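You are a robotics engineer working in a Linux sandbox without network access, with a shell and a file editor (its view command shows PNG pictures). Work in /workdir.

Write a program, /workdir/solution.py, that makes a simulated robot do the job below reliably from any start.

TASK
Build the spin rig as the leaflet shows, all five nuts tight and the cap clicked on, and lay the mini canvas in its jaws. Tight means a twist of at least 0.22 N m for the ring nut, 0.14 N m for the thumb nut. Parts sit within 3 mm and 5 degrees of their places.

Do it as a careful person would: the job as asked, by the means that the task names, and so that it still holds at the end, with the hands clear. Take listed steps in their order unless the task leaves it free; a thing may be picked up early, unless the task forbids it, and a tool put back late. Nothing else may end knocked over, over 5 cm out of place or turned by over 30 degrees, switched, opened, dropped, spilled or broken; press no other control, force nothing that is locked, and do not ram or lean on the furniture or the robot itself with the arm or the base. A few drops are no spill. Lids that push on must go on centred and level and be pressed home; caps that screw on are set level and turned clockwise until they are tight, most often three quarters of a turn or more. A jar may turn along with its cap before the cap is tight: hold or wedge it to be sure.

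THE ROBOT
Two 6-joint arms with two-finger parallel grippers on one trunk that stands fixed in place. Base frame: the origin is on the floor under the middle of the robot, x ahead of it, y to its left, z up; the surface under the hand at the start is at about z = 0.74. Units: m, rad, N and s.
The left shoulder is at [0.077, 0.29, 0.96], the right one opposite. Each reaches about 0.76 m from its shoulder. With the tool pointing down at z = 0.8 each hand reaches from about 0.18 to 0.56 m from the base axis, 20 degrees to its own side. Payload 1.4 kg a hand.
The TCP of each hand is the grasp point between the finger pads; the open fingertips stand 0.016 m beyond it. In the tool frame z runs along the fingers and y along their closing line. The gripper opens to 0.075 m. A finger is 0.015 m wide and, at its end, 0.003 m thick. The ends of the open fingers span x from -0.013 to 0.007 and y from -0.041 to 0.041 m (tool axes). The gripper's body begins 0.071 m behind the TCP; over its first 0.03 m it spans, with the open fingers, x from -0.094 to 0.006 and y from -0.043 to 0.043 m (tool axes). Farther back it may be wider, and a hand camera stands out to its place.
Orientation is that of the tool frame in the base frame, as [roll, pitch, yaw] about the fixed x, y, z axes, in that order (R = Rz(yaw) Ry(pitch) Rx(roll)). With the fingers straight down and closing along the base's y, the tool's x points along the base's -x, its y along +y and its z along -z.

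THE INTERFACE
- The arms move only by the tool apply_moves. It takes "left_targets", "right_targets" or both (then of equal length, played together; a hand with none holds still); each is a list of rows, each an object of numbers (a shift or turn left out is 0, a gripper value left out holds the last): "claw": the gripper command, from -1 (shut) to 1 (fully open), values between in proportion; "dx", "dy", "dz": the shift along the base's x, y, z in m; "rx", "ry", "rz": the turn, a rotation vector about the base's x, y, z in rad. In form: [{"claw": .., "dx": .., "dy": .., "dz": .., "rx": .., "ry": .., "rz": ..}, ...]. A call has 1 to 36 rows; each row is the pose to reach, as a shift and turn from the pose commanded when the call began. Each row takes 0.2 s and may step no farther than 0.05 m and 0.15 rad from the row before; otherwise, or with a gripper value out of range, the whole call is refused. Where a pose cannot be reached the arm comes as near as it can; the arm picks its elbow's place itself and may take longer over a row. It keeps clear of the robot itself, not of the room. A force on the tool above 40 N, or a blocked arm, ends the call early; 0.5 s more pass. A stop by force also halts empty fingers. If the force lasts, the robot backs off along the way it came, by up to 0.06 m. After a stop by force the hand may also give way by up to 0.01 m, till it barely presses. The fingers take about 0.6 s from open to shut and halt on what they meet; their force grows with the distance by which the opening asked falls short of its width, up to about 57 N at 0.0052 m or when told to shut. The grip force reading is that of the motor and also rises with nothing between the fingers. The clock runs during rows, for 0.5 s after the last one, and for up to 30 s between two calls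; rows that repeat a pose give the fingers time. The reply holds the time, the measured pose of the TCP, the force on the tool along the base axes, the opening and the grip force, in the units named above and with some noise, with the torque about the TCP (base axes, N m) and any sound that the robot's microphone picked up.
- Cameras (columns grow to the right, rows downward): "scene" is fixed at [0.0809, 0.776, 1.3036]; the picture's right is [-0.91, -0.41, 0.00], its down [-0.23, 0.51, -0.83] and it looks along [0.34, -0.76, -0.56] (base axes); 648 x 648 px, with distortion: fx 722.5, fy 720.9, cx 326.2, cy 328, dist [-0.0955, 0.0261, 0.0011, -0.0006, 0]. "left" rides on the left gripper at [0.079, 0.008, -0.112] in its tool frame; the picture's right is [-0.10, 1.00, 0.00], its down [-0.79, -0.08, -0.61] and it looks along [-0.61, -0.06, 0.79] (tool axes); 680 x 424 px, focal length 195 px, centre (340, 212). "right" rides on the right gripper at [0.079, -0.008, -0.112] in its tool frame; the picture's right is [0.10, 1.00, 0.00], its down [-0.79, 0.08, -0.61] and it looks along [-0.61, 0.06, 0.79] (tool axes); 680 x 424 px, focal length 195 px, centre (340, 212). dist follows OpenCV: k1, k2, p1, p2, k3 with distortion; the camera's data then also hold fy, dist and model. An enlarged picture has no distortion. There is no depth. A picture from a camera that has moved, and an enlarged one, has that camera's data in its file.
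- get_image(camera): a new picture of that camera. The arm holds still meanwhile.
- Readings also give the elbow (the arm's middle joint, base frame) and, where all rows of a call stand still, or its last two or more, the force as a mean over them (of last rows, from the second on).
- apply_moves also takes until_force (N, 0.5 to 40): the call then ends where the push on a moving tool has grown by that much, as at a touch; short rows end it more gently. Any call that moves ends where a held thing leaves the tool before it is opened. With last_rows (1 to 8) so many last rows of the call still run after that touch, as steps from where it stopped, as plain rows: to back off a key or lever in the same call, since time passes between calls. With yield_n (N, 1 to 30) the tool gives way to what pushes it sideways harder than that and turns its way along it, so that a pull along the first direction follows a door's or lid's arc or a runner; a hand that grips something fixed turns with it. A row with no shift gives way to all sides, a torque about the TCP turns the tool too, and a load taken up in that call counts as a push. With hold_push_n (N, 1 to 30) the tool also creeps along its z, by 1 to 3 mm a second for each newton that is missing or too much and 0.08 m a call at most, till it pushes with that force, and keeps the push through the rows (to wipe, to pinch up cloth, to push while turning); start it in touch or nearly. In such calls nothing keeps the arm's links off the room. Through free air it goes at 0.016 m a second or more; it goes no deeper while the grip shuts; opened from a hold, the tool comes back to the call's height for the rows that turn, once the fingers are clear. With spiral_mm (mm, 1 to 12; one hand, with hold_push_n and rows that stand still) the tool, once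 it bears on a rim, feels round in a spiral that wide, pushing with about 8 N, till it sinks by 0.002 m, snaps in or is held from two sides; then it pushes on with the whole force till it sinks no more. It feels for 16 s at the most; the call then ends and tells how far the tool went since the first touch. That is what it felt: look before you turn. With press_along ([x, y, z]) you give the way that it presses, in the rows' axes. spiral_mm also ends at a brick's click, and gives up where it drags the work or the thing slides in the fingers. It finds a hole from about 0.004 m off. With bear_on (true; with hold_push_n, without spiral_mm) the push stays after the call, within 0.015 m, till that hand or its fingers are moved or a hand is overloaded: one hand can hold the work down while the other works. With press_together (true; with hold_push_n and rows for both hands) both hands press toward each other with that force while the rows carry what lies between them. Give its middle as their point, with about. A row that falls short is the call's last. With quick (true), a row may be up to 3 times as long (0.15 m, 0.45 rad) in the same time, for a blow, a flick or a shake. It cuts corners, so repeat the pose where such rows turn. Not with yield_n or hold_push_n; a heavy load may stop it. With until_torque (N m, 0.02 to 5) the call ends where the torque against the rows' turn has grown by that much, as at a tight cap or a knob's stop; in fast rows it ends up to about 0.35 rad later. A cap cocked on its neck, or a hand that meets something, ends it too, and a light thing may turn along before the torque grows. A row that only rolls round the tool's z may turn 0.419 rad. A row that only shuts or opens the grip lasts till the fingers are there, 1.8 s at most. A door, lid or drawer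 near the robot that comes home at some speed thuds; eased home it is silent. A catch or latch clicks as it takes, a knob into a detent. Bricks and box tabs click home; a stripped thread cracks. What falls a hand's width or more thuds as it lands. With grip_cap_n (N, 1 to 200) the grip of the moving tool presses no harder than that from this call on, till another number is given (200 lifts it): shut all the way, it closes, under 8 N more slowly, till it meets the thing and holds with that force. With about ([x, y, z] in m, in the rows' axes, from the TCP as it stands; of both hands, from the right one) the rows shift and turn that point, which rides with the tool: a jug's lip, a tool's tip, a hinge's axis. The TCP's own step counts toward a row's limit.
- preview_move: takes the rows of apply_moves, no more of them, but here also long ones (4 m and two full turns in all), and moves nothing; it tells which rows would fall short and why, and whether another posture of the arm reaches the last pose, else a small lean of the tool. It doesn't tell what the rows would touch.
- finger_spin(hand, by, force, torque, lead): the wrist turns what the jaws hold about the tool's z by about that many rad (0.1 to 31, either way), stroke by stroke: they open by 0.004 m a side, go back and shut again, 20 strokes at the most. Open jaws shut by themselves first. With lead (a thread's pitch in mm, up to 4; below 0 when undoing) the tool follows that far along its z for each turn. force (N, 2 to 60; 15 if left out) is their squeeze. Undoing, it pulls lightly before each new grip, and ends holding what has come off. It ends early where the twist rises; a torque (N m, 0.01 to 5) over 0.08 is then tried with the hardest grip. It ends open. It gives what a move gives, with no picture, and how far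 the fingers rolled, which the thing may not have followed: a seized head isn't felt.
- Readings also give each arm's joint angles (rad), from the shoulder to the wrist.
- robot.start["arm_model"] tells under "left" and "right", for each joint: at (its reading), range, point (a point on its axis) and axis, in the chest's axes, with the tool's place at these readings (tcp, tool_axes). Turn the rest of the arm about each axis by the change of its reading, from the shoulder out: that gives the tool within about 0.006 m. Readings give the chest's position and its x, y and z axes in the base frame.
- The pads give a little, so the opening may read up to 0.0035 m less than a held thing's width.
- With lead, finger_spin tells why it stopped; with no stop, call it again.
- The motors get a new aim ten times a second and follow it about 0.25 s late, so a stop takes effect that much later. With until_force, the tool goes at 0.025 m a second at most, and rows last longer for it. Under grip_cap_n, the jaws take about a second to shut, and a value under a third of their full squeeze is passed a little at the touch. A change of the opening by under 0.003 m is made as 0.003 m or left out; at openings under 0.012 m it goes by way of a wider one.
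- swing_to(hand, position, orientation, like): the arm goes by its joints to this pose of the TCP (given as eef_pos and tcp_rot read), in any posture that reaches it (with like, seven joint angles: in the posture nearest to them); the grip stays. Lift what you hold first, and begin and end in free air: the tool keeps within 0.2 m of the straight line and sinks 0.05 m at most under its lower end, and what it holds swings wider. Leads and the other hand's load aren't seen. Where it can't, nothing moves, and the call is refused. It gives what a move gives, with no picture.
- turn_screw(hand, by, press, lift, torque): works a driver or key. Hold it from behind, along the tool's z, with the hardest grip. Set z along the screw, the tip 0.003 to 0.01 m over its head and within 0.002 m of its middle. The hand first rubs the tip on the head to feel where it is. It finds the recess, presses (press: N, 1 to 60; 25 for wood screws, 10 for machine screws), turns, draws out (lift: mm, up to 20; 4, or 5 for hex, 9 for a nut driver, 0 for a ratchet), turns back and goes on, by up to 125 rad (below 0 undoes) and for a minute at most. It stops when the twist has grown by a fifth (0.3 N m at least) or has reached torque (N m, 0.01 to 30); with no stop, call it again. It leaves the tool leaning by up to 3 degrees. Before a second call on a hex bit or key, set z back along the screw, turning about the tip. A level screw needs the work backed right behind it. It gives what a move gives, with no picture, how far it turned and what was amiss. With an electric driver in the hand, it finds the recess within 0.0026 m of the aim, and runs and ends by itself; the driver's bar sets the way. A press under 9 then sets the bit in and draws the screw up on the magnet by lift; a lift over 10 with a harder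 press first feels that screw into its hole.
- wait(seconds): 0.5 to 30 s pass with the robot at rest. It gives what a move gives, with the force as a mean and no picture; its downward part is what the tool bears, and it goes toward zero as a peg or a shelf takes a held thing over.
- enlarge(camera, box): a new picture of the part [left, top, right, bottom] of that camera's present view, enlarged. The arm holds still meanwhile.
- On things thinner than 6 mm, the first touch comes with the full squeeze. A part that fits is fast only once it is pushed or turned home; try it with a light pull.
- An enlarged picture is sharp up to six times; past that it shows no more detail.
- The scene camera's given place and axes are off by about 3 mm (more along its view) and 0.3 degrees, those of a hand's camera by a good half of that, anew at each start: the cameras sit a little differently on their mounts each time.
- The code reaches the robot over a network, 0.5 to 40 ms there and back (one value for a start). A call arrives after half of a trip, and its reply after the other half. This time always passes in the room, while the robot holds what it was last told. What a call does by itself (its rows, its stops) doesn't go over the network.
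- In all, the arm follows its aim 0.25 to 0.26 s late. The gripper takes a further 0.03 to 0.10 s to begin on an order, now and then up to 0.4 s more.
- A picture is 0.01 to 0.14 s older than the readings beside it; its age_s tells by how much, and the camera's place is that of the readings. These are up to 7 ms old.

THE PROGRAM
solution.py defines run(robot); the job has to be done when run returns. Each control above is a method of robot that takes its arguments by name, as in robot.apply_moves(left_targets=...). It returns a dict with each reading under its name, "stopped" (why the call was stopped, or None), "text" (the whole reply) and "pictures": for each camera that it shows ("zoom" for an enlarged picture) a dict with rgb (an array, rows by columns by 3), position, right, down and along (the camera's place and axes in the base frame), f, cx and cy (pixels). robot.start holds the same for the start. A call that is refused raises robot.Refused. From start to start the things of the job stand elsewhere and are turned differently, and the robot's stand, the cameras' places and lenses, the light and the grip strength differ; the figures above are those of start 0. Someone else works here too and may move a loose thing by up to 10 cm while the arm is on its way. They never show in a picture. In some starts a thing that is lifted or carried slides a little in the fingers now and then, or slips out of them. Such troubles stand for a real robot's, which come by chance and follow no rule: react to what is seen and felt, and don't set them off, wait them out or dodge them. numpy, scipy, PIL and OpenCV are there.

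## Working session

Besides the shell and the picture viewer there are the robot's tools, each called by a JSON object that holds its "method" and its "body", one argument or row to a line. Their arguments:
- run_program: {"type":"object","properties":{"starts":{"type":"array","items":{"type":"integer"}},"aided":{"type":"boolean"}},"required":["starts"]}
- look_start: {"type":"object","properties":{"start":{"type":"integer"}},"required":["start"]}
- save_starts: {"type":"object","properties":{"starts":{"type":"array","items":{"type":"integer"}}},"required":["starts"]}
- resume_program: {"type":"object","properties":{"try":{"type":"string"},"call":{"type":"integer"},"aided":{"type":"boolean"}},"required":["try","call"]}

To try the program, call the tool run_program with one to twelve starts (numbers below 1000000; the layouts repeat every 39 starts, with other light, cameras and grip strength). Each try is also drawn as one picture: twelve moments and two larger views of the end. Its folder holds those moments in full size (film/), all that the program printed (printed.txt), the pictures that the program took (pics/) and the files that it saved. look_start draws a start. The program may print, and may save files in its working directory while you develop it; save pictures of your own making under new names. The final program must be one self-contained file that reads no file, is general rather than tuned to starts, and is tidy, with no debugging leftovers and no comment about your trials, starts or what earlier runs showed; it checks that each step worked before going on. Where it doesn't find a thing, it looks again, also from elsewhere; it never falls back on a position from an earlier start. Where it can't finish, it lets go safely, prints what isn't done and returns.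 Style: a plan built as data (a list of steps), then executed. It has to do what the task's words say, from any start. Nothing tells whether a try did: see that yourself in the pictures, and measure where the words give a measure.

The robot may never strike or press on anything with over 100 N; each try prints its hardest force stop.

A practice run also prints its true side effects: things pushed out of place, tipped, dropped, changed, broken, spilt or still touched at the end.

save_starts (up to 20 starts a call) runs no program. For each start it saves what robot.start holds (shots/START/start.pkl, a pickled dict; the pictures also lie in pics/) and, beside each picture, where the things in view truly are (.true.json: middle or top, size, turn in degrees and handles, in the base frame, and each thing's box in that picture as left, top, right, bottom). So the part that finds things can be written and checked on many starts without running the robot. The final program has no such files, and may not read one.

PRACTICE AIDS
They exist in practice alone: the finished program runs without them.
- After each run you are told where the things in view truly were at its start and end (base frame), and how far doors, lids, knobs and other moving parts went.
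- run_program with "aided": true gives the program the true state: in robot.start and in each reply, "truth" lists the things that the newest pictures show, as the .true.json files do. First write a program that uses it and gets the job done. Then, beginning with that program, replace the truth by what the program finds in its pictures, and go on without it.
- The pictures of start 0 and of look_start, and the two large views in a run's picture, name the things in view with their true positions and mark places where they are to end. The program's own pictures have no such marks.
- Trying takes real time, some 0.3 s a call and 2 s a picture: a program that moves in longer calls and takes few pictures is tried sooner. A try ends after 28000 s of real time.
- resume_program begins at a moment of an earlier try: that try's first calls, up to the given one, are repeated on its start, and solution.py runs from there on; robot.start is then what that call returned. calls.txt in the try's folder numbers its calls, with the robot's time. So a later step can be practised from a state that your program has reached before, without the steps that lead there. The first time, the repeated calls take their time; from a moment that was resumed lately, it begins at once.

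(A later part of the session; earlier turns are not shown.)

```bash
cd /workdir && cat src/g_parts.py src/h_world.py src/i_find.py
```

```text
# ---------------------------------------------------------------- the kit

def ring_shape(outer, inner, height):
    return Shape().drum(outer, 0, height).circle(inner, height).circle(inner, 0)


def hub_shape():
    shape = Shape().drum(29, 0, 8).drum(10.6, 8, 38, rims='foot').drum(9, 38, 39.5, rims='top', sides=False).circle(7.2, 39.5)
    for x in (-23, 23):
        shape.drum(2.5, 8, 14, x, rims='foot')
    return shape


def bar_shape(notch_on_top):
    shape = Shape().box(-128, -15.4, -15, 15, 0, 10).box(15.4, 128, -15, 15, 0, 10)
    shape.box(-15.4, 15.4, -15, 15, *((0, 5) if notch_on_top else (5, 10))).circle(11.2, 5 if notch_on_top else 10)
    for sign in (-1, 1):
        shape.drum(3, 10, 26, sign * 113, rims='foot').circle(2, 27, sign * 113)
        shape.drum(2.5, 10, 14, sign * 92, rims='foot').circle(1.4, 15, sign * 92)
        if notch_on_top:
            shape.circle(3.1, 10, sign * 23)
    return shape


def jaw_shape():
    shape = Shape().box(-31.5, -10, -11, 11, 0, 28).box(-10, 31.5, -11, 11, 0, 5.5)
    return shape.prism([(-17, 28), (-10, 28), (-10, 40), (-13.5, 40), (-17, 36)], -11, 11).circle(2.9, 5.5, -0.7).circle(3.55, 5.5, 20.2)


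RIBS = np.array([-79.5, -26.5, 26.5, 79.5])


def board_shape():
    shape = Shape().box(-107.5, 107.5, -29, 29, 0, 4)
    for x in RIBS:
        shape.box(x - 3, x + 3, -23, 23, 4, 12)
    return shape


def stand_shape():
    shape = Shape().prism([(0, 0), (3, 0), (153, 259), (150, 260)], -210, 210)
    return shape.hull([(x, y, z) for x, z in ((3, 0), (170, 0), (150, 255)) for y in (-205, 205)])


def lying(shape, roll=0.0, pitch=0.0, above=0.0):
    """The pose of a shape that is turned by these degrees and rests so many mm above the table, its middle over the origin."""
    rotation = turn((0, pitch * DEG, 0)) @ turn((roll * DEG, 0, 0))
    middle = rotation @ (0, 0, shape.ball[0][2])
    return pose((-middle[0], -middle[1], above * MM - (shape.skin(0.004) @ rotation[2]).min()), rotation)


class Kind:
    """A sort of thing. period is the turn after which it looks the same, 0 if it is round; usual and fallen tell how it may lie."""

    def __init__(self, name, count, shape, colour, period=0.0, usual=((0, 0, 0),), fallen=()):
        self.name, self.count, self.shape, self.colour, self.period = name, count, shape, colour, period
        self.usual, self.fallen = ([lying(shape, *way) for way in ways] for ways in (usual, fallen))

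    def on_rib(self, frame):
        return len(self.usual) > 1 and abs(carry(frame, self.shape.ball[0])[2] - TABLE_Z - 0.014) < 0.006

    def doubts_at(self, frame, sideways):
        """How well the pose of a thing is known that was found lying so."""
        if self.on_rib(frame):
            return doubts(sideways, 1.5, 6, 20)
        if abs(frame[2, 2]) < 0.99:
            return doubts(sideways, 0.5, 2, 10)
        return doubts(sideways, 0.15, 0.1, 3 if self.shape.ball[1] > 0.07 else 7)


ON_RIB = ((0, 0, 12), (0, 25, 4))
FLAT, ON_EDGE, UPSIDE_DOWN = (0, 0, 0), (90, 0, 0), (180, 0, 0)
BASE = Kind('base', 1, Shape().drum(80, 0, 10).drum(18, 10, 29).circle(17, 30).drum(4, 30, 86)
            .drum(2.8, 86, 91, rims='top').circle(1.9, 92), 'dark')
WASHER = Kind('bearing washer', 2, ring_shape(16, 4.4, 5), 'grey', usual=ON_RIB, fallen=[FLAT])
CAGE = Kind('ball cage', 1, Shape().drum(16, 1, 5).circle(4.4, 5).circle(4.4, 1).drum(3, 0, 1, rims='none', sides=False), 'yellow', usual=ON_RIB, fallen=[FLAT])
BUSH = Kind('bush', 1, ring_shape(7, 4.15, 38), 'bronze', fallen=[ON_EDGE])
SLEEVE = Kind('splash sleeve', 1, ring_shape(23, 18.5, 34), 'grey', fallen=[ON_EDGE])
HUB = Kind('hub', 1, hub_shape(), 'dark', np.pi, fallen=[(121.5, 0, 0)])
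LOWER_BAR = Kind('lower bar', 1, bar_shape(True), 'blue', np.pi, fallen=[ON_EDGE])
UPPER_BAR = Kind('upper bar', 1, bar_shape(False), 'yellow', np.pi, fallen=[ON_EDGE])
WIDE_WASHER = Kind('wide washer', 1, ring_shape(20, 11, 4), 'grey', usual=ON_RIB, fallen=[FLAT])
RING_NUT = Kind('ring nut', 1, ring_shape(18, 10.8, 12), 'red', fallen=[ON_EDGE])
CAP = Kind('cap', 1, Shape().drum(9, 0, 10), 'dark', fallen=[ON_EDGE])
JAW = Kind('jaw', 4, jaw_shape(), 'grey', 2 * np.pi, fallen=[ON_EDGE, (-90, 0, 0), (0, -90, 0)])
THUMB_NUT = Kind('thumb nut', 4, ring_shape(9.3, 3.25, 12), 'yellow', fallen=[ON_EDGE])
CANVAS = Kind('canvas', 1, Shape().box(-75, 75, -75, 75, 0, 16), 'white', np.pi / 2, usual=[(0, 0, 47)], fallen=[FLAT])
BOARD = Kind('washer board', 1, board_shape(), 'any', np.pi)
STAND = Kind('leaflet stand', 1, stand_shape(), 'grey', 2 * np.pi)
RISER = Kind('riser', 1, Shape().drum(45, 0, 47), 'any')
KIT = (CANVAS, BASE, LOWER_BAR, UPPER_BAR, HUB, JAW, SLEEVE, RING_NUT, WIDE_WASHER, CAGE, WASHER, BUSH, THUMB_NUT, CAP)
FURNITURE = (STAND, BOARD, RISER)
# ---------------------------------------------------------------- the scene as it is known

ROUNDS = ((1, 4), (1, 3), (0, 3), (0, 2), (0, 2))
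SEEN = 0.5
Sighting = namedtuple('Sighting', 'terms slopes cov fit support count')


def shape_doubt(term):
    """How far a fit may be off because edges are blurred and the shape is not quite true, mostly along the line of sight."""
    along = np.r_[term.frame[:3, 3], 0, 0, 0] * (0.001 + 0.04 * MM / term.shape.ball[1])
    return np.diag(doubts(0.06, 0.06, 0.1, 0.1) ** 2) + np.outer(along, along)


class Thing(Body):
    def __init__(self, belief, kind):
        super().__init__(belief, kind.shape, None, np.eye(4), np.zeros(6))
        self.kind, self.known, self.fitted = kind, False, False

    def found(self, frame):
        """Takes it to lie about there, on the table or on what it came on."""
        self.put(None, frame, self.kind.doubts_at(frame, 5))
        self.known = True

    def lose(self):
        """Keeps where it was last seen as the place to search from."""
        self.put(None, self.frame(), np.zeros(6))
        self.known = self.fitted = False

    def rides_on(self, carrier):
        return self.parent is carrier or (isinstance(self.parent, Thing) and self.parent.rides_on(carrier))

    @contextmanager
    def turned(self, angle):
        """For a while, supposes it turned about its own axis."""
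        local, self.local = self.local, self.local @ upright(0, 0, 0, angle)
        yield
        self.local = local

    def middle(self):
        return carry(self.frame(), self.shape.ball[0])


class World:
    """Both arms and all things, and the means to check them against pictures."""

    def __init__(self, robot):
        self.robot, self.belief, self.rng = robot, Belief(), np.random.default_rng(0)
        self.arms = [Arm(robot, side, self.belief) for side in SHOULDERS]
        self.things = [Thing(self.belief, kind) for kind in KIT + FURNITURE for _ in range(kind.count)]

    def all(self, kind):
        return [thing for thing in self.things if thing.kind is kind]

    def one(self, kind):
        return self.all(kind)[0]

    def other(self, arm):
        return self.arms[1 - self.arms.index(arm)]

    def loosen_rotor(self, angle):
        """Allows for the hub having turned by about this angle with all that is on it."""
        if self.one(HUB).fitted:
            self.one(HUB).doubt(doubts(0.05, 0, 0.05, angle / DEG))
        if self.one(UPPER_BAR).fitted:
            self.one(UPPER_BAR).doubt(doubts(0.03, 0, 0.02, 0.2))

    def robot_solids(self, arm):
        """The shapes of an arm but for its camera, with their poses."""
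        frames, tool = link_frames(arm.side, arm.joints()), arm.frame()
        solids = [(shape, frames[link]) for link, shape in ARM_LINKS.items()] + [(PALM, tool)]
        return solids + [(shapes[sign], finger.frame()) for sign, finger in arm.fingers.items()
                         for shapes in (FINGERS, FINGER_ROOTS)]

    def blockers(self, arm, but=()):
        """All that may hide something from this arm's camera, but for the bodies named."""
        other, back = self.other(arm), inverse(arm.camera.frame())
        own = [body.shape for body in but if body.parent is arm]
        solids = [(shape, frame, 1.0 * MM) for shape, frame in self.robot_solids(arm)[2:] if shape not in own]
        solids += [(shape, frame, 6 * MM) for shape, frame in self.robot_solids(other) + [(CAMERA_STALK, other.frame()), (PLATFORM, np.eye(4))]]
        solids += [(thing.shape, thing.frame(), -0.2 * MM if thing.kind in (BOARD, RISER, BASE) else 0.3 * MM)
                   for thing in self.things if thing.known and thing not in but]
        return [(shape, back @ frame, margin) for shape, frame, margin in solids]

    def sight(self, arm, views, bodies, rounds=ROUNDS, draws=700):
        """Fits bodies to pictures that this arm has just taken, without yet believing the outcome."""
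        back, blockers = inverse(arm.camera.frame()), self.blockers(arm, bodies)
        terms, slopes, owners = [], [], []
        for body in bodies:
            frame = back @ body.frame()
            near = [item for item in blockers if may_cover(body.shape, frame, *item[:2])]
            terms += [Term(view, body.shape, frame, near) for view in views]
            slopes += [self.belief.slopes(arm.camera, body)] * len(views)
            owners += [body] * len(views)
        slopes = np.vstack(slopes)
        cov = slopes @ self.belief.cov @ slopes.T + block_diag(*[
            np.tile(shape_doubt(term), (len(views), len(views))) for term in terms[::len(views)]])
        fit = fit_edges(terms, cov, rounds, search_all(terms, cov, len(views), self.rng, draws) if draws else None)
        counts = fit.counts.reshape(len(bodies), -1).sum(axis=1)
        support = (fit.support * fit.counts).reshape(len(bodies), -1).sum(axis=1) / np.maximum(counts, 1)
        return Sighting(terms, slopes, cov, fit, dict(zip(bodies, support)), dict(zip(bodies, counts)))

    def believe(self, sighting, least=SEEN):
        """Takes in the fits of those bodies that were well seen, and tells which these are."""
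        seen = [body for body, support in sighting.support.items() if support > least and sighting.count[body] >= 12]
        sound = np.repeat([body in seen for body in sighting.support], len(sighting.terms) // len(sighting.support))
        self.belief.absorb(sighting.slopes, sighting.cov, block_diag(*sighting.fit.information * sound[:, None, None]),
                           (sighting.fit.pull * sound[:, None]).ravel())
        return seen
# ---------------------------------------------------------------- finding things anywhere on the table

WHOLE_TABLE = ((0.08, -0.66), (0.98, 0.72))
Guess = namedtuple('Guess', 'merit kind frame')


class Shot:
    """A picture with the pose of its camera and what stood in its way."""

    def __init__(self, world, arm, view):
        self.arm, self.stance, self.view, self.camera = arm, arm.stance(), view, arm.camera.frame()
        self.blockers = world.blockers(arm, [world.one(BOARD)])

    @cached_property
    def open_sight(self):
        """For each pixel, whether it can show the table."""
        rows, columns = np.mgrid[2:self.view.height:4, 2:self.view.width:4]
        rays = self.view.rays(np.c_[columns.ravel(), rows.ravel()])
        depth = (self.camera[2, 3] - TABLE_Z) / np.maximum(-rays @ self.camera[2, :3], 0.1)
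        free = unhidden(rays * 0.9 * depth[:, None], [item for item in self.blockers if item[0].ball[1] > 0.02])
        free = cv2.erode(free.reshape(rows.shape).astype(np.uint8), np.ones((3, 3), np.uint8), borderValue=0)
        return cv2.resize(free.astype(np.float32), (self.view.width, self.view.height))


class Sweep:
    """Lays pictures onto level planes over the table and slides the outlines of shapes across the edges there."""

    def __init__(self, shots, cell, area=WHOLE_TABLE):
        self.shots, self.cell, self.corner = shots, cell, np.array(area[0])
        self.grid = np.stack(np.meshgrid(*[np.arange(a, b, cell) for a, b in zip(*area)], indexing='ij'), axis=-1)
        self.planes, self.responses = {}, {}

    def plane(self, height):
        """The edges at a height above the table, as the cosine and sine of twice their direction."""
        if height not in self.planes:
            total, weights = np.zeros(self.grid.shape, np.float32), np.full(self.grid.shape[:2], 0.1, np.float32)
            points = np.dstack([self.grid, np.full(self.grid.shape[:2], TABLE_Z + height)]).astype(np.float32)
            for shot in self.shots:
                back, rise = inverse(shot.camera).astype(np.float32), shot.camera[2, 3] - TABLE_Z - height
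                seen = points @ back[:3, :3].T + back[:3, 3]
                view = shot.view.level(int(np.log2(max(self.cell * shot.view.focal / max(rise, 0.05), 1))))
                grain = seen[..., 2] / shot.view.focal * np.sqrt(np.sqrt(np.einsum('ijk,ijk->ij', seen, seen)) / max(rise, 0.01))
                weight = sample(shot.open_sight, shot.view.project(seen)) * (seen[..., 2] > 0.03) / (1 + (grain / self.cell) ** 4)
                flat = sample(view.tone, view.project(seen))
                along_x, along_y = cv2.Sobel(flat, -1, 0, 1, scale=1 / 8), cv2.Sobel(flat, -1, 1, 0, scale=1 / 8)
                xx, yy, xy = (np.einsum('ijk,ijk->ij', a, b) for a, b in ((along_x, along_x), (along_y, along_y), (along_x, along_y)))
                share = weight / (xx + yy + 7.0 ** 2)
                total += np.dstack([(xx - yy) * share, 2 * xy * share])
                weights += weight
            self.planes[height] = total / weights[..., None]
        return self.planes[height]

    def response(self, shape, frame):
        """How well the level edges of a shape, standing so over the origin, are met at each place."""
        eye = carry(inverse(frame), (0, 0, 0.6))
        points, ways = shape.edges(eye, self.cell)
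        keep = ~shape.hides(eye, points, -0.15 * MM) & (np.abs(ways @ frame[2, :3]) < 0.6)
        points, ways = carry(frame, points[keep]), ways[keep] @ frame[:3, :3].T
        double = 2 * np.arctan2(ways[:, 0], -ways[:, 1])
        heights = np.round(points[:, 2] / (2 * self.cell)) * 2 * self.cell
        half = int(np.abs(points[:, :2]).max() / self.cell) + 1
        cells = np.round(points[:, :2] / self.cell).astype(int) + half
        total = np.zeros(self.grid.shape[:2], np.float32)
        for height in np.unique(heights):
            for channel, part in enumerate((np.cos(double), np.sin(double))):
                kernel = np.zeros((2 * half + 1,) * 2, np.float32)
                np.add.at(kernel, tuple(cells[heights == height].T), part[heights == height] / len(points))
                total += cv2.filter2D(self.plane(round(height, 4))[..., channel], -1, kernel, borderType=cv2.BORDER_CONSTANT)
        return total

    def vacant(self, things):
        """Which cells are under none of these things."""
        points = np.dstack([self.grid, np.full(self.grid.shape[:2], TABLE_Z)]).reshape(-1, 3)
        free = np.ones(len(points), bool)
        for thing in things:
            if thing.kind is not BOARD and not thing.fitted:
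                near = np.linalg.norm(points - thing.middle(), axis=1) < thing.shape.ball[1] + 0.06
                level = points[near] + (thing.frame()[2, 3] + 0.003 - TABLE_Z) * UP
                free[near] &= thing.shape.distance(carry(inverse(thing.frame()), level)) > 0.004
        return free.reshape(self.grid.shape[:2])

    def best_responses(self, kind, rest):
        """For each cell the best response of a thing that lies in this way, and the turn that gives it."""
        key = kind, rest.tobytes()
        if key not in self.responses:
            span = kind.period if abs(rest[2, 2]) > 0.99 else 2 * np.pi
            yaws = np.linspace(0, span, max(int(span * kind.shape.ball[1] / (3.5 * self.cell)), 1), endpoint=False)
            best, best_yaw = np.full(self.grid.shape[:2], -1, np.float32), np.zeros(self.grid.shape[:2], np.float32)
            for yaw in yaws[np.cos(yaws) > 0.8] if kind is STAND else yaws:
                response = self.response(kind.shape, upright(0, 0, 0, yaw) @ rest)
                best_yaw[response > best] = yaw
                best = np.maximum(best, response)
            self.responses[key] = best, best_yaw
        return self.responses[key]

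    def guesses(self, kind, rest, count, vacant):
        """The likeliest places of a thing that lies on the table in this way."""
        best, best_yaw = self.best_responses(kind, rest)
        if kind is STAND:
            vacant = vacant & (self.grid[..., 0] > 0.45) & (np.abs(self.grid[..., 1]) < 0.33)
        found, best = [], best * vacant
        for _ in range(count):
            cell = np.unravel_index(best.argmax(), best.shape)
            found.append(Guess(best[cell], kind, upright(*self.grid[cell], TABLE_Z, best_yaw[cell]) @ rest))
            best[np.sum((self.grid - self.grid[cell]) ** 2, axis=2) < min(0.8 * kind.shape.ball[1], 0.04) ** 2] = -1
        return [guess for guess in found if guess.merit > 0.06]


def tint(shots, shape, frame):
    """The colour of a thing against the table round it: its red, its blue and its brightness, as logarithms."""
    skin = shape.skin(max(shape.ball[1] / 12, 1.5 * MM))
    around = np.linspace(0, 2 * np.pi, 24)
    around = carry(frame, shape.ball[0]) * (1, 1, 0) + np.c_[np.cos(around), np.sin(around), 0 * around] * (shape.ball[1] + 0.015) + TABLE_Z * UP
    tints = []
    for shot in shots:
        back = inverse(shot.camera)
        colours = []
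        for seen, own in ((carry(back @ frame, skin), -0.3 * MM), (carry(back, around), 0)):
            seen = seen[shot.view.holds(shot.view.project(seen)) & (seen[:, 2] > 0.03)]
            seen = seen[unhidden(seen, [(shape, back @ frame, own)] + shot.blockers)]
            if len(seen) > 5:
                logs = np.log(sample(shot.view.rgb, shot.view.project(seen)[None])[0] + 10.0)
                colours.append(np.median(np.c_[logs[:, 0] - logs[:, 1], logs[:, 2] - logs[:, 1], logs[:, 1]], axis=0))
        if len(colours) == 2:
            tints.append(colours[0] - colours[1])
    return np.median(tints, axis=0) if tints else np.zeros(3)


def polish(shots, guess, sigma, rng):
    """Fits a guess to the pictures that show it best: its pose, the share of its edges that are met, and those pictures."""
    shape, sights = guess.kind.shape, []
    for shot in shots:
        frame = inverse(shot.camera) @ guess.frame
        if frame[2, 3] > 0.05 and (shape.ball[1] > 0.1 or shot.view.holds(shot.view.project(frame[:3, 3]))):
            term = Term(shot.view, shape, frame, [item for item in shot.blockers if may_cover(shape, frame, *item[:2])])
            sights.append((len(visible_edges(term)[0]), term, shot))
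    sights = [sight for sight in sorted(sights, key=lambda sight: -sight[0])[:3] if sight[0] >= 14]
    if not sights:
        return guess.frame, 0.0, []
    _, terms, shots = zip(*sights)
    slopes = np.vstack([block_diag(shot.camera[:3, :3].T, shot.camera[:3, :3].T) for shot in shots])
    cov = slopes * sigma ** 2 @ slopes.T + np.diag(np.tile(doubts(0.9, 0.9, 0.15, 0.15) ** 2, len(terms)))
    start = None
    if shape.ball[1] > 0.07 or sigma[3] > 5 * DEG:
        start = cov[:, :6] @ np.linalg.solve(cov[:6, :6], search_edges(terms[0], cov[:6, :6], rng, 400))
    fit = fit_edges(terms, cov, ((0, 4), (0, 3), (0, 2), (0, 2)), start)
    change = sigma ** 2 * (slopes.T @ np.linalg.solve(cov, fit.steps.ravel()))
    return nudged(guess.frame, change), fit.support @ fit.counts / max(fit.counts.sum(), 1), shots


def colour_misfit(colour, tints):
    """How badly the tints of a thing go with the colour that it should have."""
    red, blue, bright = tints
    excess = {'any': [0], 'grey': [0.08 - blue, red - 0.05], 'white': [0.03 - blue, -0.5 * bright],
              'dark': [0.5 * (bright + 0.35), -blue, red - 0.15], 'blue': [0.25 - blue], 'red': [0.3 - red, -0.3 - blue],
              'yellow': [blue + 0.1, red - 0.35, 0.3 * (-0.7 - bright)], 'bronze': [0.08 - red, blue + 0.03, red - 0.5]}[colour]
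    return 1.5 * np.sum(np.maximum(excess, 0))


def overlap(a, frame_a, b, frame_b):
    """Whether two shapes cannot both be there."""
    if length(carry(frame_a, a.ball[0]) - carry(frame_b, b.ball[0])) > a.ball[1] + b.ball[1]:
        return False
    if a.ball[1] > b.ball[1]:
        return overlap(b, frame_b, a, frame_a)
    points = carry(frame_a, a.skin(0.004))
    shadow = points * (1, 1, 0) + (TABLE_Z + 0.003) * UP
    return any(np.mean(b.distance(carry(inverse(frame_b), spots)) < 0.001) > 0.25 for spots in (points, shadow))


def candidates(sweep, kind, rests, vacant, rng):
    """Guesses of where things of a kind lie, each fitted to the pictures and rated anew."""
    for rest in rests:
        for guess in sweep.guesses(kind, rest, kind.count + 4, vacant):
            starts, sigma = [guess.frame], kind.doubts_at(guess.frame, 5)
            if kind is STAND:
                starts, sigma = [guess.frame @ pose((0, y, 0)) for y in (-0.1, 0, 0.1)], np.array([0.012, 0.04, 0, 0, 0, 0.05])
            for start in starts:
                frame, support, shots = polish(sweep.shots, guess._replace(frame=start), sigma, rng)
                yield Guess(support + 0.4 * guess.merit - colour_misfit(kind.colour, tint(shots, kind.shape, frame)), kind, frame)


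def census(world, shots, wanted, area=WHOLE_TABLE, fallen=False, least=0.75):
    """Looks in the shots for the wanted things, the large ones first, and takes the likeliest places for theirs."""
    for cell, large in ((0.006, True), (0.002, False)):
        sweep, progress = Sweep(shots, cell, area), True
        while progress:
            missing = [thing for thing in wanted if not thing.known and (thing.shape.ball[1] > 0.07) == large]
            vacant, guesses, progress = sweep.vacant([thing for thing in world.things if thing.known]), [], False
            for kind in dict.fromkeys(thing.kind for thing in missing):
                guesses += candidates(sweep, kind, kind.usual + kind.fallen * fallen, vacant, world.rng)
            for merit, kind, frame in sorted(guesses, key=lambda guess: -guess.merit):
                thing = next((thing for thing in missing if thing.kind is kind and not thing.known), None)
                if thing and merit > least and not any(overlap(kind.shape, frame, other.shape, other.frame())
                                                       for other in world.things if other.known and other.kind is not BOARD):
                    thing.found(frame)
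                    progress = True


def find_supports(world, shots):
    """Finds the board by the washers that lie on it, and takes the riser to be under the canvas."""
    board, riser, canvas = world.one(BOARD), world.one(RISER), world.one(CANVAS)
    if canvas.known and not riser.known:
        riser.found(upright(*canvas.frame()[:2, 3]))
    places = np.array([thing.middle()[:2] for thing in world.things if thing.known and thing.kind.on_rib(thing.frame())])
    if not board.known and len(places):
        sweep = Sweep(shots, 0.003, (places.min(axis=0) - 0.2, places.max(axis=0) + 0.2))
        near = np.linalg.norm(sweep.grid - np.median(places, axis=0), axis=2) < 0.09

        def rating(guess):
            on_board = carry(inverse(guess.frame), np.c_[places, np.zeros(len(places))])
            return guess.merit + 0.2 * np.sum((np.abs(on_board[:, :1] - RIBS * MM).min(axis=1) < 0.014) & (np.abs(on_board[:, 1]) < 0.025))
        board.found(max(candidates(sweep, BOARD, BOARD.usual, near, world.rng), key=rating).frame)
```

```bash
cd /workdir && cat src/j_move.py src/k_look.py src/l_grasp.py
```

```text
# ---------------------------------------------------------------- moving without touching anything

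AMPLE = 0.04
PARK = {'left': hand_pose((0.24, 0.47, 0.98), 0.5), 'right': hand_pose((0.24, -0.47, 0.98), -0.5)}
TRUNK = [(PLATFORM, np.eye(4), 0.002), (PEDESTALS, np.eye(4), 0.0)]
Mover = namedtuple('Mover', 'shape frames spacing margin')


def hand_movers(frames, tools, opening):
    """The solids of an arm in many postures, with how finely they are checked and how much room they want."""
    movers = [Mover(ARM_LINKS[link], frames[:, link], 0.025, 0.008) for link in (2, 3)]
    movers += [Mover(PALM, tools, 0.012, 0.003), Mover(CAMERA_STALK, tools, 0.012, 0.006)]
    for sign in FINGERS:
        fingers = tools @ pose((0, sign * opening / 2, 0))
        movers += [Mover(FINGERS[sign], fingers, 0.004, 0.0), Mover(FINGER_ROOTS[sign], fingers, 0.012, 0.003)]
    return movers


def arm_solids(world, arm):
    return [(shape, frame, 0.012) for shape, frame in world.robot_solids(arm) + [(CAMERA_STALK, arm.frame())]]


def obstacles(world, arm, but=()):
    """All that this arm must keep clear of, but for the things named, what it holds, and an idle arm, which can make way."""
    solids = [(thing.shape, thing.frame(), 0.008 if thing.kind is STAND else 0.0) for thing in world.things
              if thing.known and thing not in but and not thing.rides_on(arm)]
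    return solids + TRUNK + (arm_solids(world, world.other(arm)) if world.other(arm).grasp else [])


def room(movers, solids, floor=True):
    """For each posture the least room, beyond the margins, between the movers and the solids or the table."""
    least = np.full(len(movers[0].frames), AMPLE)
    middles = np.array([carry(frame, shape.ball[0]) for shape, frame, _ in solids])
    radii = np.array([shape.ball[1] + margin for shape, _, margin in solids])
    for shape, frames, spacing, margin in movers:
        points, (middle, radius) = shape.skin(spacing), shape.ball
        if floor:
            least = np.minimum(least, (frames[:, 2, :3] @ points.T).min(axis=1) + frames[:, 2, 3] - TABLE_Z - margin)
        centres = frames[:, :3, :3] @ middle + frames[:, :3, 3]
        apart = np.linalg.norm(centres[:, None] - middles, axis=2) - radii - radius - margin
        for index in np.flatnonzero((apart < least[:, None]).any(axis=0)):
            solid, frame, extra = solids[index]
            back = inverse(frame)
            near = (solid.distance(carry(back, centres)) - radius - margin - extra < least) & (least > -0.002)
            if near.any():
                local = back @ frames[near]
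                spots = points @ local[:, :3, :3].transpose(0, 2, 1) + local[:, None, :3, 3]
                close = np.linalg.norm(spots - solid.ball[0], axis=2) < solid.ball[1] + AMPLE
                distances = np.full(close.shape, np.inf)
                distances[close] = solid.distance(spots[close])
                least[near] = np.minimum(least[near], distances.min(axis=1) - margin - extra)
    return least


def hand_room(arm, joints, opening, solids):
    """The room that an arm has in many postures. The robot shuns its trunk by the motors' angles, so these count too."""
    read = link_frames(arm.side, joints - arm.twist(joints))
    return np.minimum(room(hand_movers(link_frames(arm.side, joints), arm.tool_at(joints), opening), solids),
                      room(hand_movers(read, read[:, 6], opening), TRUNK, False))


def room_on_way(world, arm, joints):
    solids = obstacles(world, arm) + arm_solids(world, world.other(arm))
    least = hand_room(arm, joints, arm.opening, solids)
    if arm.held:
        least = np.minimum(least, room([Mover(arm.held.shape, arm.tool_at(joints) @ arm.held.local, 0.006, 0.0)], solids))
    return least


def stride(arm, start, end):
    """How many full rows lie between two postures."""
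    tools = tool_frame(arm.side, np.linspace(start, end, 5))
    steps = np.array([gap(b, a) for a, b in zip(tools, tools[1:])])
    return 4 * max(np.linalg.norm(steps[:, :3], axis=1).max() / ROW_SHIFT, np.linalg.norm(steps[:, 3:], axis=1).max() / ROW_TURN)


def eased(count):
    """Shares of a way in count steps that start and end gently."""
    even = np.linspace(0, 1, count + 1)[1:]
    return 0.5 * even + 0.25 * (1 - np.cos(np.pi * even))


def route(world, arm, goal):
    """Postures between which the arm can go straight, by its joints, from where it is to goal."""
    ends = np.array([arm.joints(), goal])
    wanted = np.minimum(0.015, 0.8 * room_on_way(world, arm, ends) - 0.001)
    for attempt in range(160):
        vias = []
        if attempt:
            tools = arm.tool_at(ends)
            level = max(tools[:, 2, 3]) + world.rng.uniform(0, min(0.02 * attempt, 0.16))
            vias = np.array([arm.joints_for(shifted(tool, (level - tool[2, 3]) * UP)) for tool in tools])
            wander = world.rng.normal(0, max(attempt - 12, 0) * 0.006, 6)
            vias = list(arm.in_range([vias[0], vias.mean(axis=0) + wander, vias[1]] if attempt > 12 else vias))
        corners = [ends[0]] + vias + [goal]
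        way = np.vstack([np.linspace(a, b, int(3 * stride(arm, a, b)) + 2) for a, b in zip(corners, corners[1:])])
        from_ends = np.linalg.norm(arm.tool_at(way)[:, None, :3, 3] - arm.tool_at(ends)[:, :3, 3], axis=2)
        if (room_on_way(world, arm, way) >= np.minimum((wanted + 0.2 * from_ends).min(axis=1), 0.015)).all():
            return corners
    raise Trouble('no free way for the %s arm' % arm.side)


def checked(arm, done):
    """Raises Trouble unless a move ran to its end with its load still in the fingers."""
    if arm.held and arm.opening < arm.grip_width - 0.0025:
        thing, arm.held, arm.grasp = arm.held, None, None
        thing.lose()
        raise Trouble('the %s slipped out of the fingers' % thing.kind.name)
    if not done:
        raise Trouble('the %s arm was stopped on its way' % arm.side)


def travel(world, arm, goal):
    """Takes the arm to these joint angles through free air."""
    if np.abs(goal - arm.joints()).max() > 0.004:
        corners = route(world, arm, goal)
        path = [a + np.outer(eased(int(1.5 * stride(arm, a, b)) + 2), b - a) for a, b in zip(corners, corners[1:])]
        checked(arm, arm.follow(np.vstack(path)))
        if arm.held:
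            arm.held.doubt(doubts(0.3, 0.3, 0.7, 0.3))


def line_to(arm, tool, pace):
    """Joint angles for a straight move of the tool, at most pace far a row."""
    start = arm.frame()
    step = gap(tool, start)
    count = int(1.3 * max(length(step[:3]) / pace, length(step[3:]) / (8 * pace))) + 1
    return arm.joints_for(np.array([nudged(start, share * step) for share in eased(count)]))


def glide(arm, tool, pace=0.015, **options):
    """Takes the tool straight to this pose."""
    checked(arm, arm.follow(line_to(arm, tool, pace), **options))


def backed(tools, distance):
    return tools @ pose((0, 0, -distance))


def raised(tools, distance):
    return pose(distance * UP) @ tools


def park(world, arm):
    travel(world, arm, arm.in_range(arm.joints_for(PARK[arm.side])))
# ---------------------------------------------------------------- looking

# Where the left hand looks from: position, heading, tilt. The right hand's places are mirrored.
VIEWPOINTS = (
    (((0.36, -0.03, 0.93), 0.8, 0), ((0.33, 0.16, 0.93), -1.7, 0), ((0.30, 0.12, 0.98), -0.5, 0),
     ((0.30, 0.30, 0.98), 0, 0), ((0.45, 0.28, 0.97), 0, 0.1), ((0.42, 0.42, 0.97), -0.9, 0.3)),
    (((0.56, 0.28, 1.0), 0, 0.5), ((0.52, 0.48, 0.97), 0.2, 0.3), ((0.33, 0.50, 0.96), 0.3, 0), ((0.50, 0.05, 1.0), -0.2, 0.2)),
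    (((0.58, 0.22, 0.97), 1.2, 0.3), ((0.56, 0.46, 0.96), -1.1, 0.2), ((0.27, 0.33, 0.93), 1.6, 0), ((0.30, 0.0, 0.93), -1.2, 0)))
FINGER_BOX = [270, 160, 410, 247]


def box_round(arm, points):
    """The part of the camera's view that shows these points."""
    lens = arm.lens
    pixels = np.clip(lens.project(carry(inverse(arm.camera.frame()), points)), 0, (lens.width, lens.height))
    low, high = pixels.min(axis=0), pixels.max(axis=0)
    size = np.array([lens.width, lens.height]) * np.clip(((high - low) / (lens.width, lens.height)).max(), 1 / 5.5, 1)
    corner = np.clip((low + high - size) / 2, 0, (lens.width, lens.height) - size)
    return [int(value) for value in (*corner, *(corner + size))]


def close_up(arm, point, radius):
    """An enlarged picture of a ball in the room."""
    return arm.picture(box_round(arm, point + radius * np.vstack([arm.camera.frame()[:3, :2].T, -arm.camera.frame()[:3, :2].T])))


def in_sight(world, arm, view, things, most):
    """Those of the things that this view should show well."""
    back, blockers = inverse(arm.camera.frame()), world.blockers(arm, things)
    counts = {}
    for thing in things:
        frame = back @ thing.frame()
        if frame[2, 3] > 0.05 and view.holds(view.project(carry(frame, thing.shape.ball[0])), 8):
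            near = [item for item in blockers if may_cover(thing.shape, frame, *item[:2])]
            counts[thing] = len(visible_edges(Term(view, thing.shape, frame, near))[0])
    return [thing for thing in sorted(counts, key=lambda thing: -counts[thing])[:most] if counts[thing] >= 20]


def take_bearings(world, arm, view):
    """Learns from the things in a wide picture where the camera stands, and returns the picture as a shot."""
    things = in_sight(world, arm, view, [thing for thing in world.things if thing.known and thing.kind not in (STAND, RISER)
                                         and not thing.rides_on(arm)], 8)
    if things:
        world.believe(world.sight(arm, [view], things, draws=1200), 0.6)
    return Shot(world, arm, view)


def find_camera(world, arm):
    """Learns how the camera sits on the hand from where it sees the open fingers."""
    world.believe(world.sight(arm, [arm.picture(FINGER_BOX)], list(arm.fingers.values()),
                              ((2, 6), (2, 3), (1, 3), (0, 3), (0, 2)), draws=0))


def find_base(world, arm):
    """Finds the base with an arm whose errors are not known yet."""
    base, shot, best = world.one(BASE), Shot(world, arm, arm.picture()), (0.65, None)
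    for guess in Sweep([shot], 0.008).guesses(BASE, np.eye(4), 3, True):
        base.put(None, guess.frame, doubts(20, 0.1, 0.05, 0))
        sighting = world.sight(arm, [shot.view], [base], draws=1500)
        if sighting.count[base] > 40 and sighting.support[base] > best[0]:
            best = sighting.support[base], guess.frame
    if best[1] is not None:
        base.put(None, best[1], doubts(20, 0.1, 0.05, 0))
        base.known = bool(world.believe(world.sight(arm, [shot.view], [base], draws=1500)))


def tour(world, viewpoints):
    """Shots of the table from these places, taken by one arm after the other."""
    shots = []
    for arm, sign in zip(world.arms, (1, -1)):
        for (x, y, z), heading, tilt in viewpoints:
            goal = arm.in_range(arm.joints_for(hand_pose((x, sign * y, z), sign * heading, tilt)))
            if room_on_way(world, arm, goal[None])[0] > 0.015:
                travel(world, arm, goal)
                if not any(thing.known for thing in world.things):
                    find_base(world, arm)
                if any(thing.known for thing in world.things):
                    shots.append(take_bearings(world, arm, arm.picture()))
        park(world, arm)
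    return shots


def review(world, shots):
    """The shots with their cameras placed anew by all that has been found since they were taken."""
    stances, reviewed = [arm.stance() for arm in world.arms], []
    for shot in shots:
        shot.arm.take_stance(*shot.stance)
        reviewed.append(take_bearings(world, shot.arm, shot.view))
        shot.arm.take_stance(*stances[world.arms.index(shot.arm)])
    return reviewed


def survey(world, needed):
    """Looks over the table, from more and more places, till the needed things are found."""
    shots, wanted = [], [thing for thing in world.things if thing.kind not in (BOARD, RISER)]
    for stage, viewpoints in enumerate(VIEWPOINTS):
        shots += tour(world, viewpoints)
        if not world.one(STAND).known:
            census(world, shots, wanted, least=0.85)
            shots = review(world, review(world, shots))
        census(world, shots, wanted)
        if stage and not all(thing.known for thing in needed):
            census(world, shots, wanted, fallen=True, least=0.75 if stage < len(VIEWPOINTS) - 1 else 0.65)
        find_supports(world, shots)
        if all(thing.known for thing in needed):
            return


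def watch(world, arm, things, spots):
    """Fits things to close-ups of these (point, radius) spots, and tells which of them were seen."""
    return world.believe(world.sight(arm, [close_up(arm, *spot) for spot in spots], things))


def find_again(world, arm, thing):
    """Looks for a thing round the place where it was: in what the arm sees now, else from all over the table."""
    place = thing.middle()[:2]
    thing.lose()
    wanted = [other for other in world.things if not other.known and other.kind in KIT]
    census(world, [take_bearings(world, arm, arm.picture())], wanted, (place - 0.2, place + 0.2), least=0.85)
    if not thing.known:
        survey(world, [thing])
    if not thing.known:
        raise Trouble('the %s was not found' % thing.kind.name)
# ---------------------------------------------------------------- choosing grasps

FINGER_GAP = 0.006
STANDOFF = 0.05
PAD_POINT = 0.011
PITCHES = (0, 10, -10, 20, -20, 30, -30, 38, 45, 51)
Grasp = namedtuple('Grasp', 'tool width force hover cost')
Grasp.__doc__ = 'The pose of the tool on a part, and how far above its seat the part must be let go for the fingers to stay free.'
Choice = namedtuple('Choice', 'cost arm grasp index', defaults=[0])


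def pinches(width, tip, x=0.0, azimuths=(0,), force=40, cost=0.0, pitches=PITCHES):
    """Grasps from above, this many mm wide, with the fingertips reaching down to tip mm over the part's foot."""
    grasps = []
    for azimuth, pitch in itertools.product(azimuths, np.multiply(pitches, DEG)):
        height = tip * MM + 0.005 * np.cos(pitch) + 0.0055 * abs(np.sin(pitch))
        tool = backed(hand_pose((x * MM, 0, height), azimuth * DEG, pitch), PAD_POINT)
        grasps.append(Grasp(tool, width * MM, force, max(1.5 - tip, 0) * MM, cost + 0.6 * abs(pitch)))
    return grasps


def bar_pinches(places):
    return [grasp for x in places for grasp in pinches(30, 2, x, (0, 180), 55, x / 150)]


def washer_pinches(width):
    return pinches(width, -2) + pinches(width, 1, cost=0.3)


GRASPS = {
    BASE: pinches(36, 20, force=55),
    WASHER: washer_pinches(32), CAGE: washer_pinches(32), WIDE_WASHER: washer_pinches(40),
    BUSH: pinches(14, 20), SLEEVE: pinches(46, 14, force=30), HUB: pinches(21.2, 20),
    LOWER_BAR: bar_pinches((24, 55)), UPPER_BAR: bar_pinches((33, 58)),
    RING_NUT: pinches(36, 2.5), THUMB_NUT: pinches(18.6, 2.5), CAP: pinches(18, 2.5),
    JAW: pinches(22, 11, -21, (0, 180)) + pinches(21.5, 11, -20.75, (90, -90)),
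}


def spins(kind):
    """The turns about its axis after which a thing offers the same grasps."""
    step = 15 * DEG if kind is HUB or not kind.period else kind.period
    return np.array([upright(0, 0, 0, yaw) for yaw in np.arange(0, 2 * np.pi - 0.01, step)])


def strain(arm, joints):
    """How awkward postures are; infinite where they cannot be taken."""
    leeway = arm.leeway(joints)
    cost = 0.03 / (np.maximum(leeway, 0) + 0.02) + 0.5 * np.maximum(1.0 - joints[..., 2], 0) + 0.04 * joints[..., 5] ** 2
    return np.where(leeway > 0.03, cost, np.inf)


def rate(arm, stations, opening, solids):
    """The cost of taking the hand to each of many poses; stations holds them and the poses on the way there."""
    joints = arm.joints_for(stations)
    costs, least = strain(arm, joints).max(axis=0), np.full(joints.shape[1], AMPLE)
    for cameras in stations[:3] @ arm.camera.local:
        sight_lines = np.linspace(stations[0, :, :3, 3], cameras[:, :3, 3], 12)
        costs[PLATFORM.distance(sight_lines.reshape(-1, 3)).reshape(12, -1).min(axis=0) < 0.003] += 1.5
    for postures in joints:
        open_to = np.isfinite(costs) & (least > 0)
        if open_to.any():
            least[open_to] = np.minimum(least[open_to], hand_room(arm, postures[open_to], opening, solids))
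    return np.where(least > 0, costs + 0.002 / (np.abs(least) + 0.002), np.inf)


def rate_grasps(arm, frames, grasps, solids, lift, hovering=False):
    """For each grasp and each pose of a thing, the cost of holding it there and of lifting it this far."""
    costs = np.full((len(grasps), len(frames)), np.inf)
    for width in {grasp.width for grasp in grasps}:
        rows = [i for i, grasp in enumerate(grasps) if grasp.width == width]
        tools = np.vstack([raised(frames @ grasps[i].tool, hovering * grasps[i].hover) for i in rows])
        stations = np.array([tools, backed(tools, STANDOFF / 2), backed(tools, STANDOFF), raised(tools, lift)])
        costs[rows] = rate(arm, stations, width + 2 * FINGER_GAP, solids).reshape(len(rows), -1)
    return costs


def rate_picks(world, arm, thing, grasps):
    """For each grasp of a thing where it lies the least cost, and the grasp turned as it has to be for that."""
    turns = spins(thing.kind)
    costs = rate_grasps(arm, thing.frame() @ turns, grasps, obstacles(world, arm), STANDOFF)
    tools = thing.frame() @ turns[None] @ np.array([grasp.tool for grasp in grasps])[:, None]
    costs += 0.12 * np.minimum(np.abs(arm.joints_for(backed(tools, STANDOFF)) - arm.joints()).max(axis=2), 1.5)
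    return [Choice(row.min() + grasp.cost, arm, grasp._replace(tool=turns[row.argmin()] @ grasp.tool))
            for grasp, row in zip(grasps, costs)]


def rate_places(world, arm, thing, grasps, goals, lift):
    """For each grasp and each goal of a thing, the cost of setting it down there."""
    flat = goals.reshape(-1, 4, 4)
    costs = rate_grasps(arm, flat, grasps, obstacles(world, arm, [thing]), lift, True)
    loose = obstacles(world, arm, [thing] + [other for other in world.things if other.fitted])
    costs += np.where(room([Mover(thing.shape, flat, 0.006, 0.0)], loose, False) > 0.004, 0, np.inf)
    return costs.reshape((len(grasps),) + goals.shape[:-2])


def best_pick(world, thing, onward, arms):
    """The best way to take a thing; onward tells for each arm what each of its grasps will cost afterwards."""
    choices = []
    for arm in arms:
        useful = np.flatnonzero(np.isfinite(onward[arm]))
        if len(useful):
            picks = rate_picks(world, arm, thing, [GRASPS[thing.kind][i] for i in useful])
            choices += [pick._replace(cost=pick.cost + onward[arm][i], index=i) for i, pick in zip(useful, picks) if pick.cost < np.inf]
    return min(choices, key=lambda choice: choice.cost, default=None)
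```

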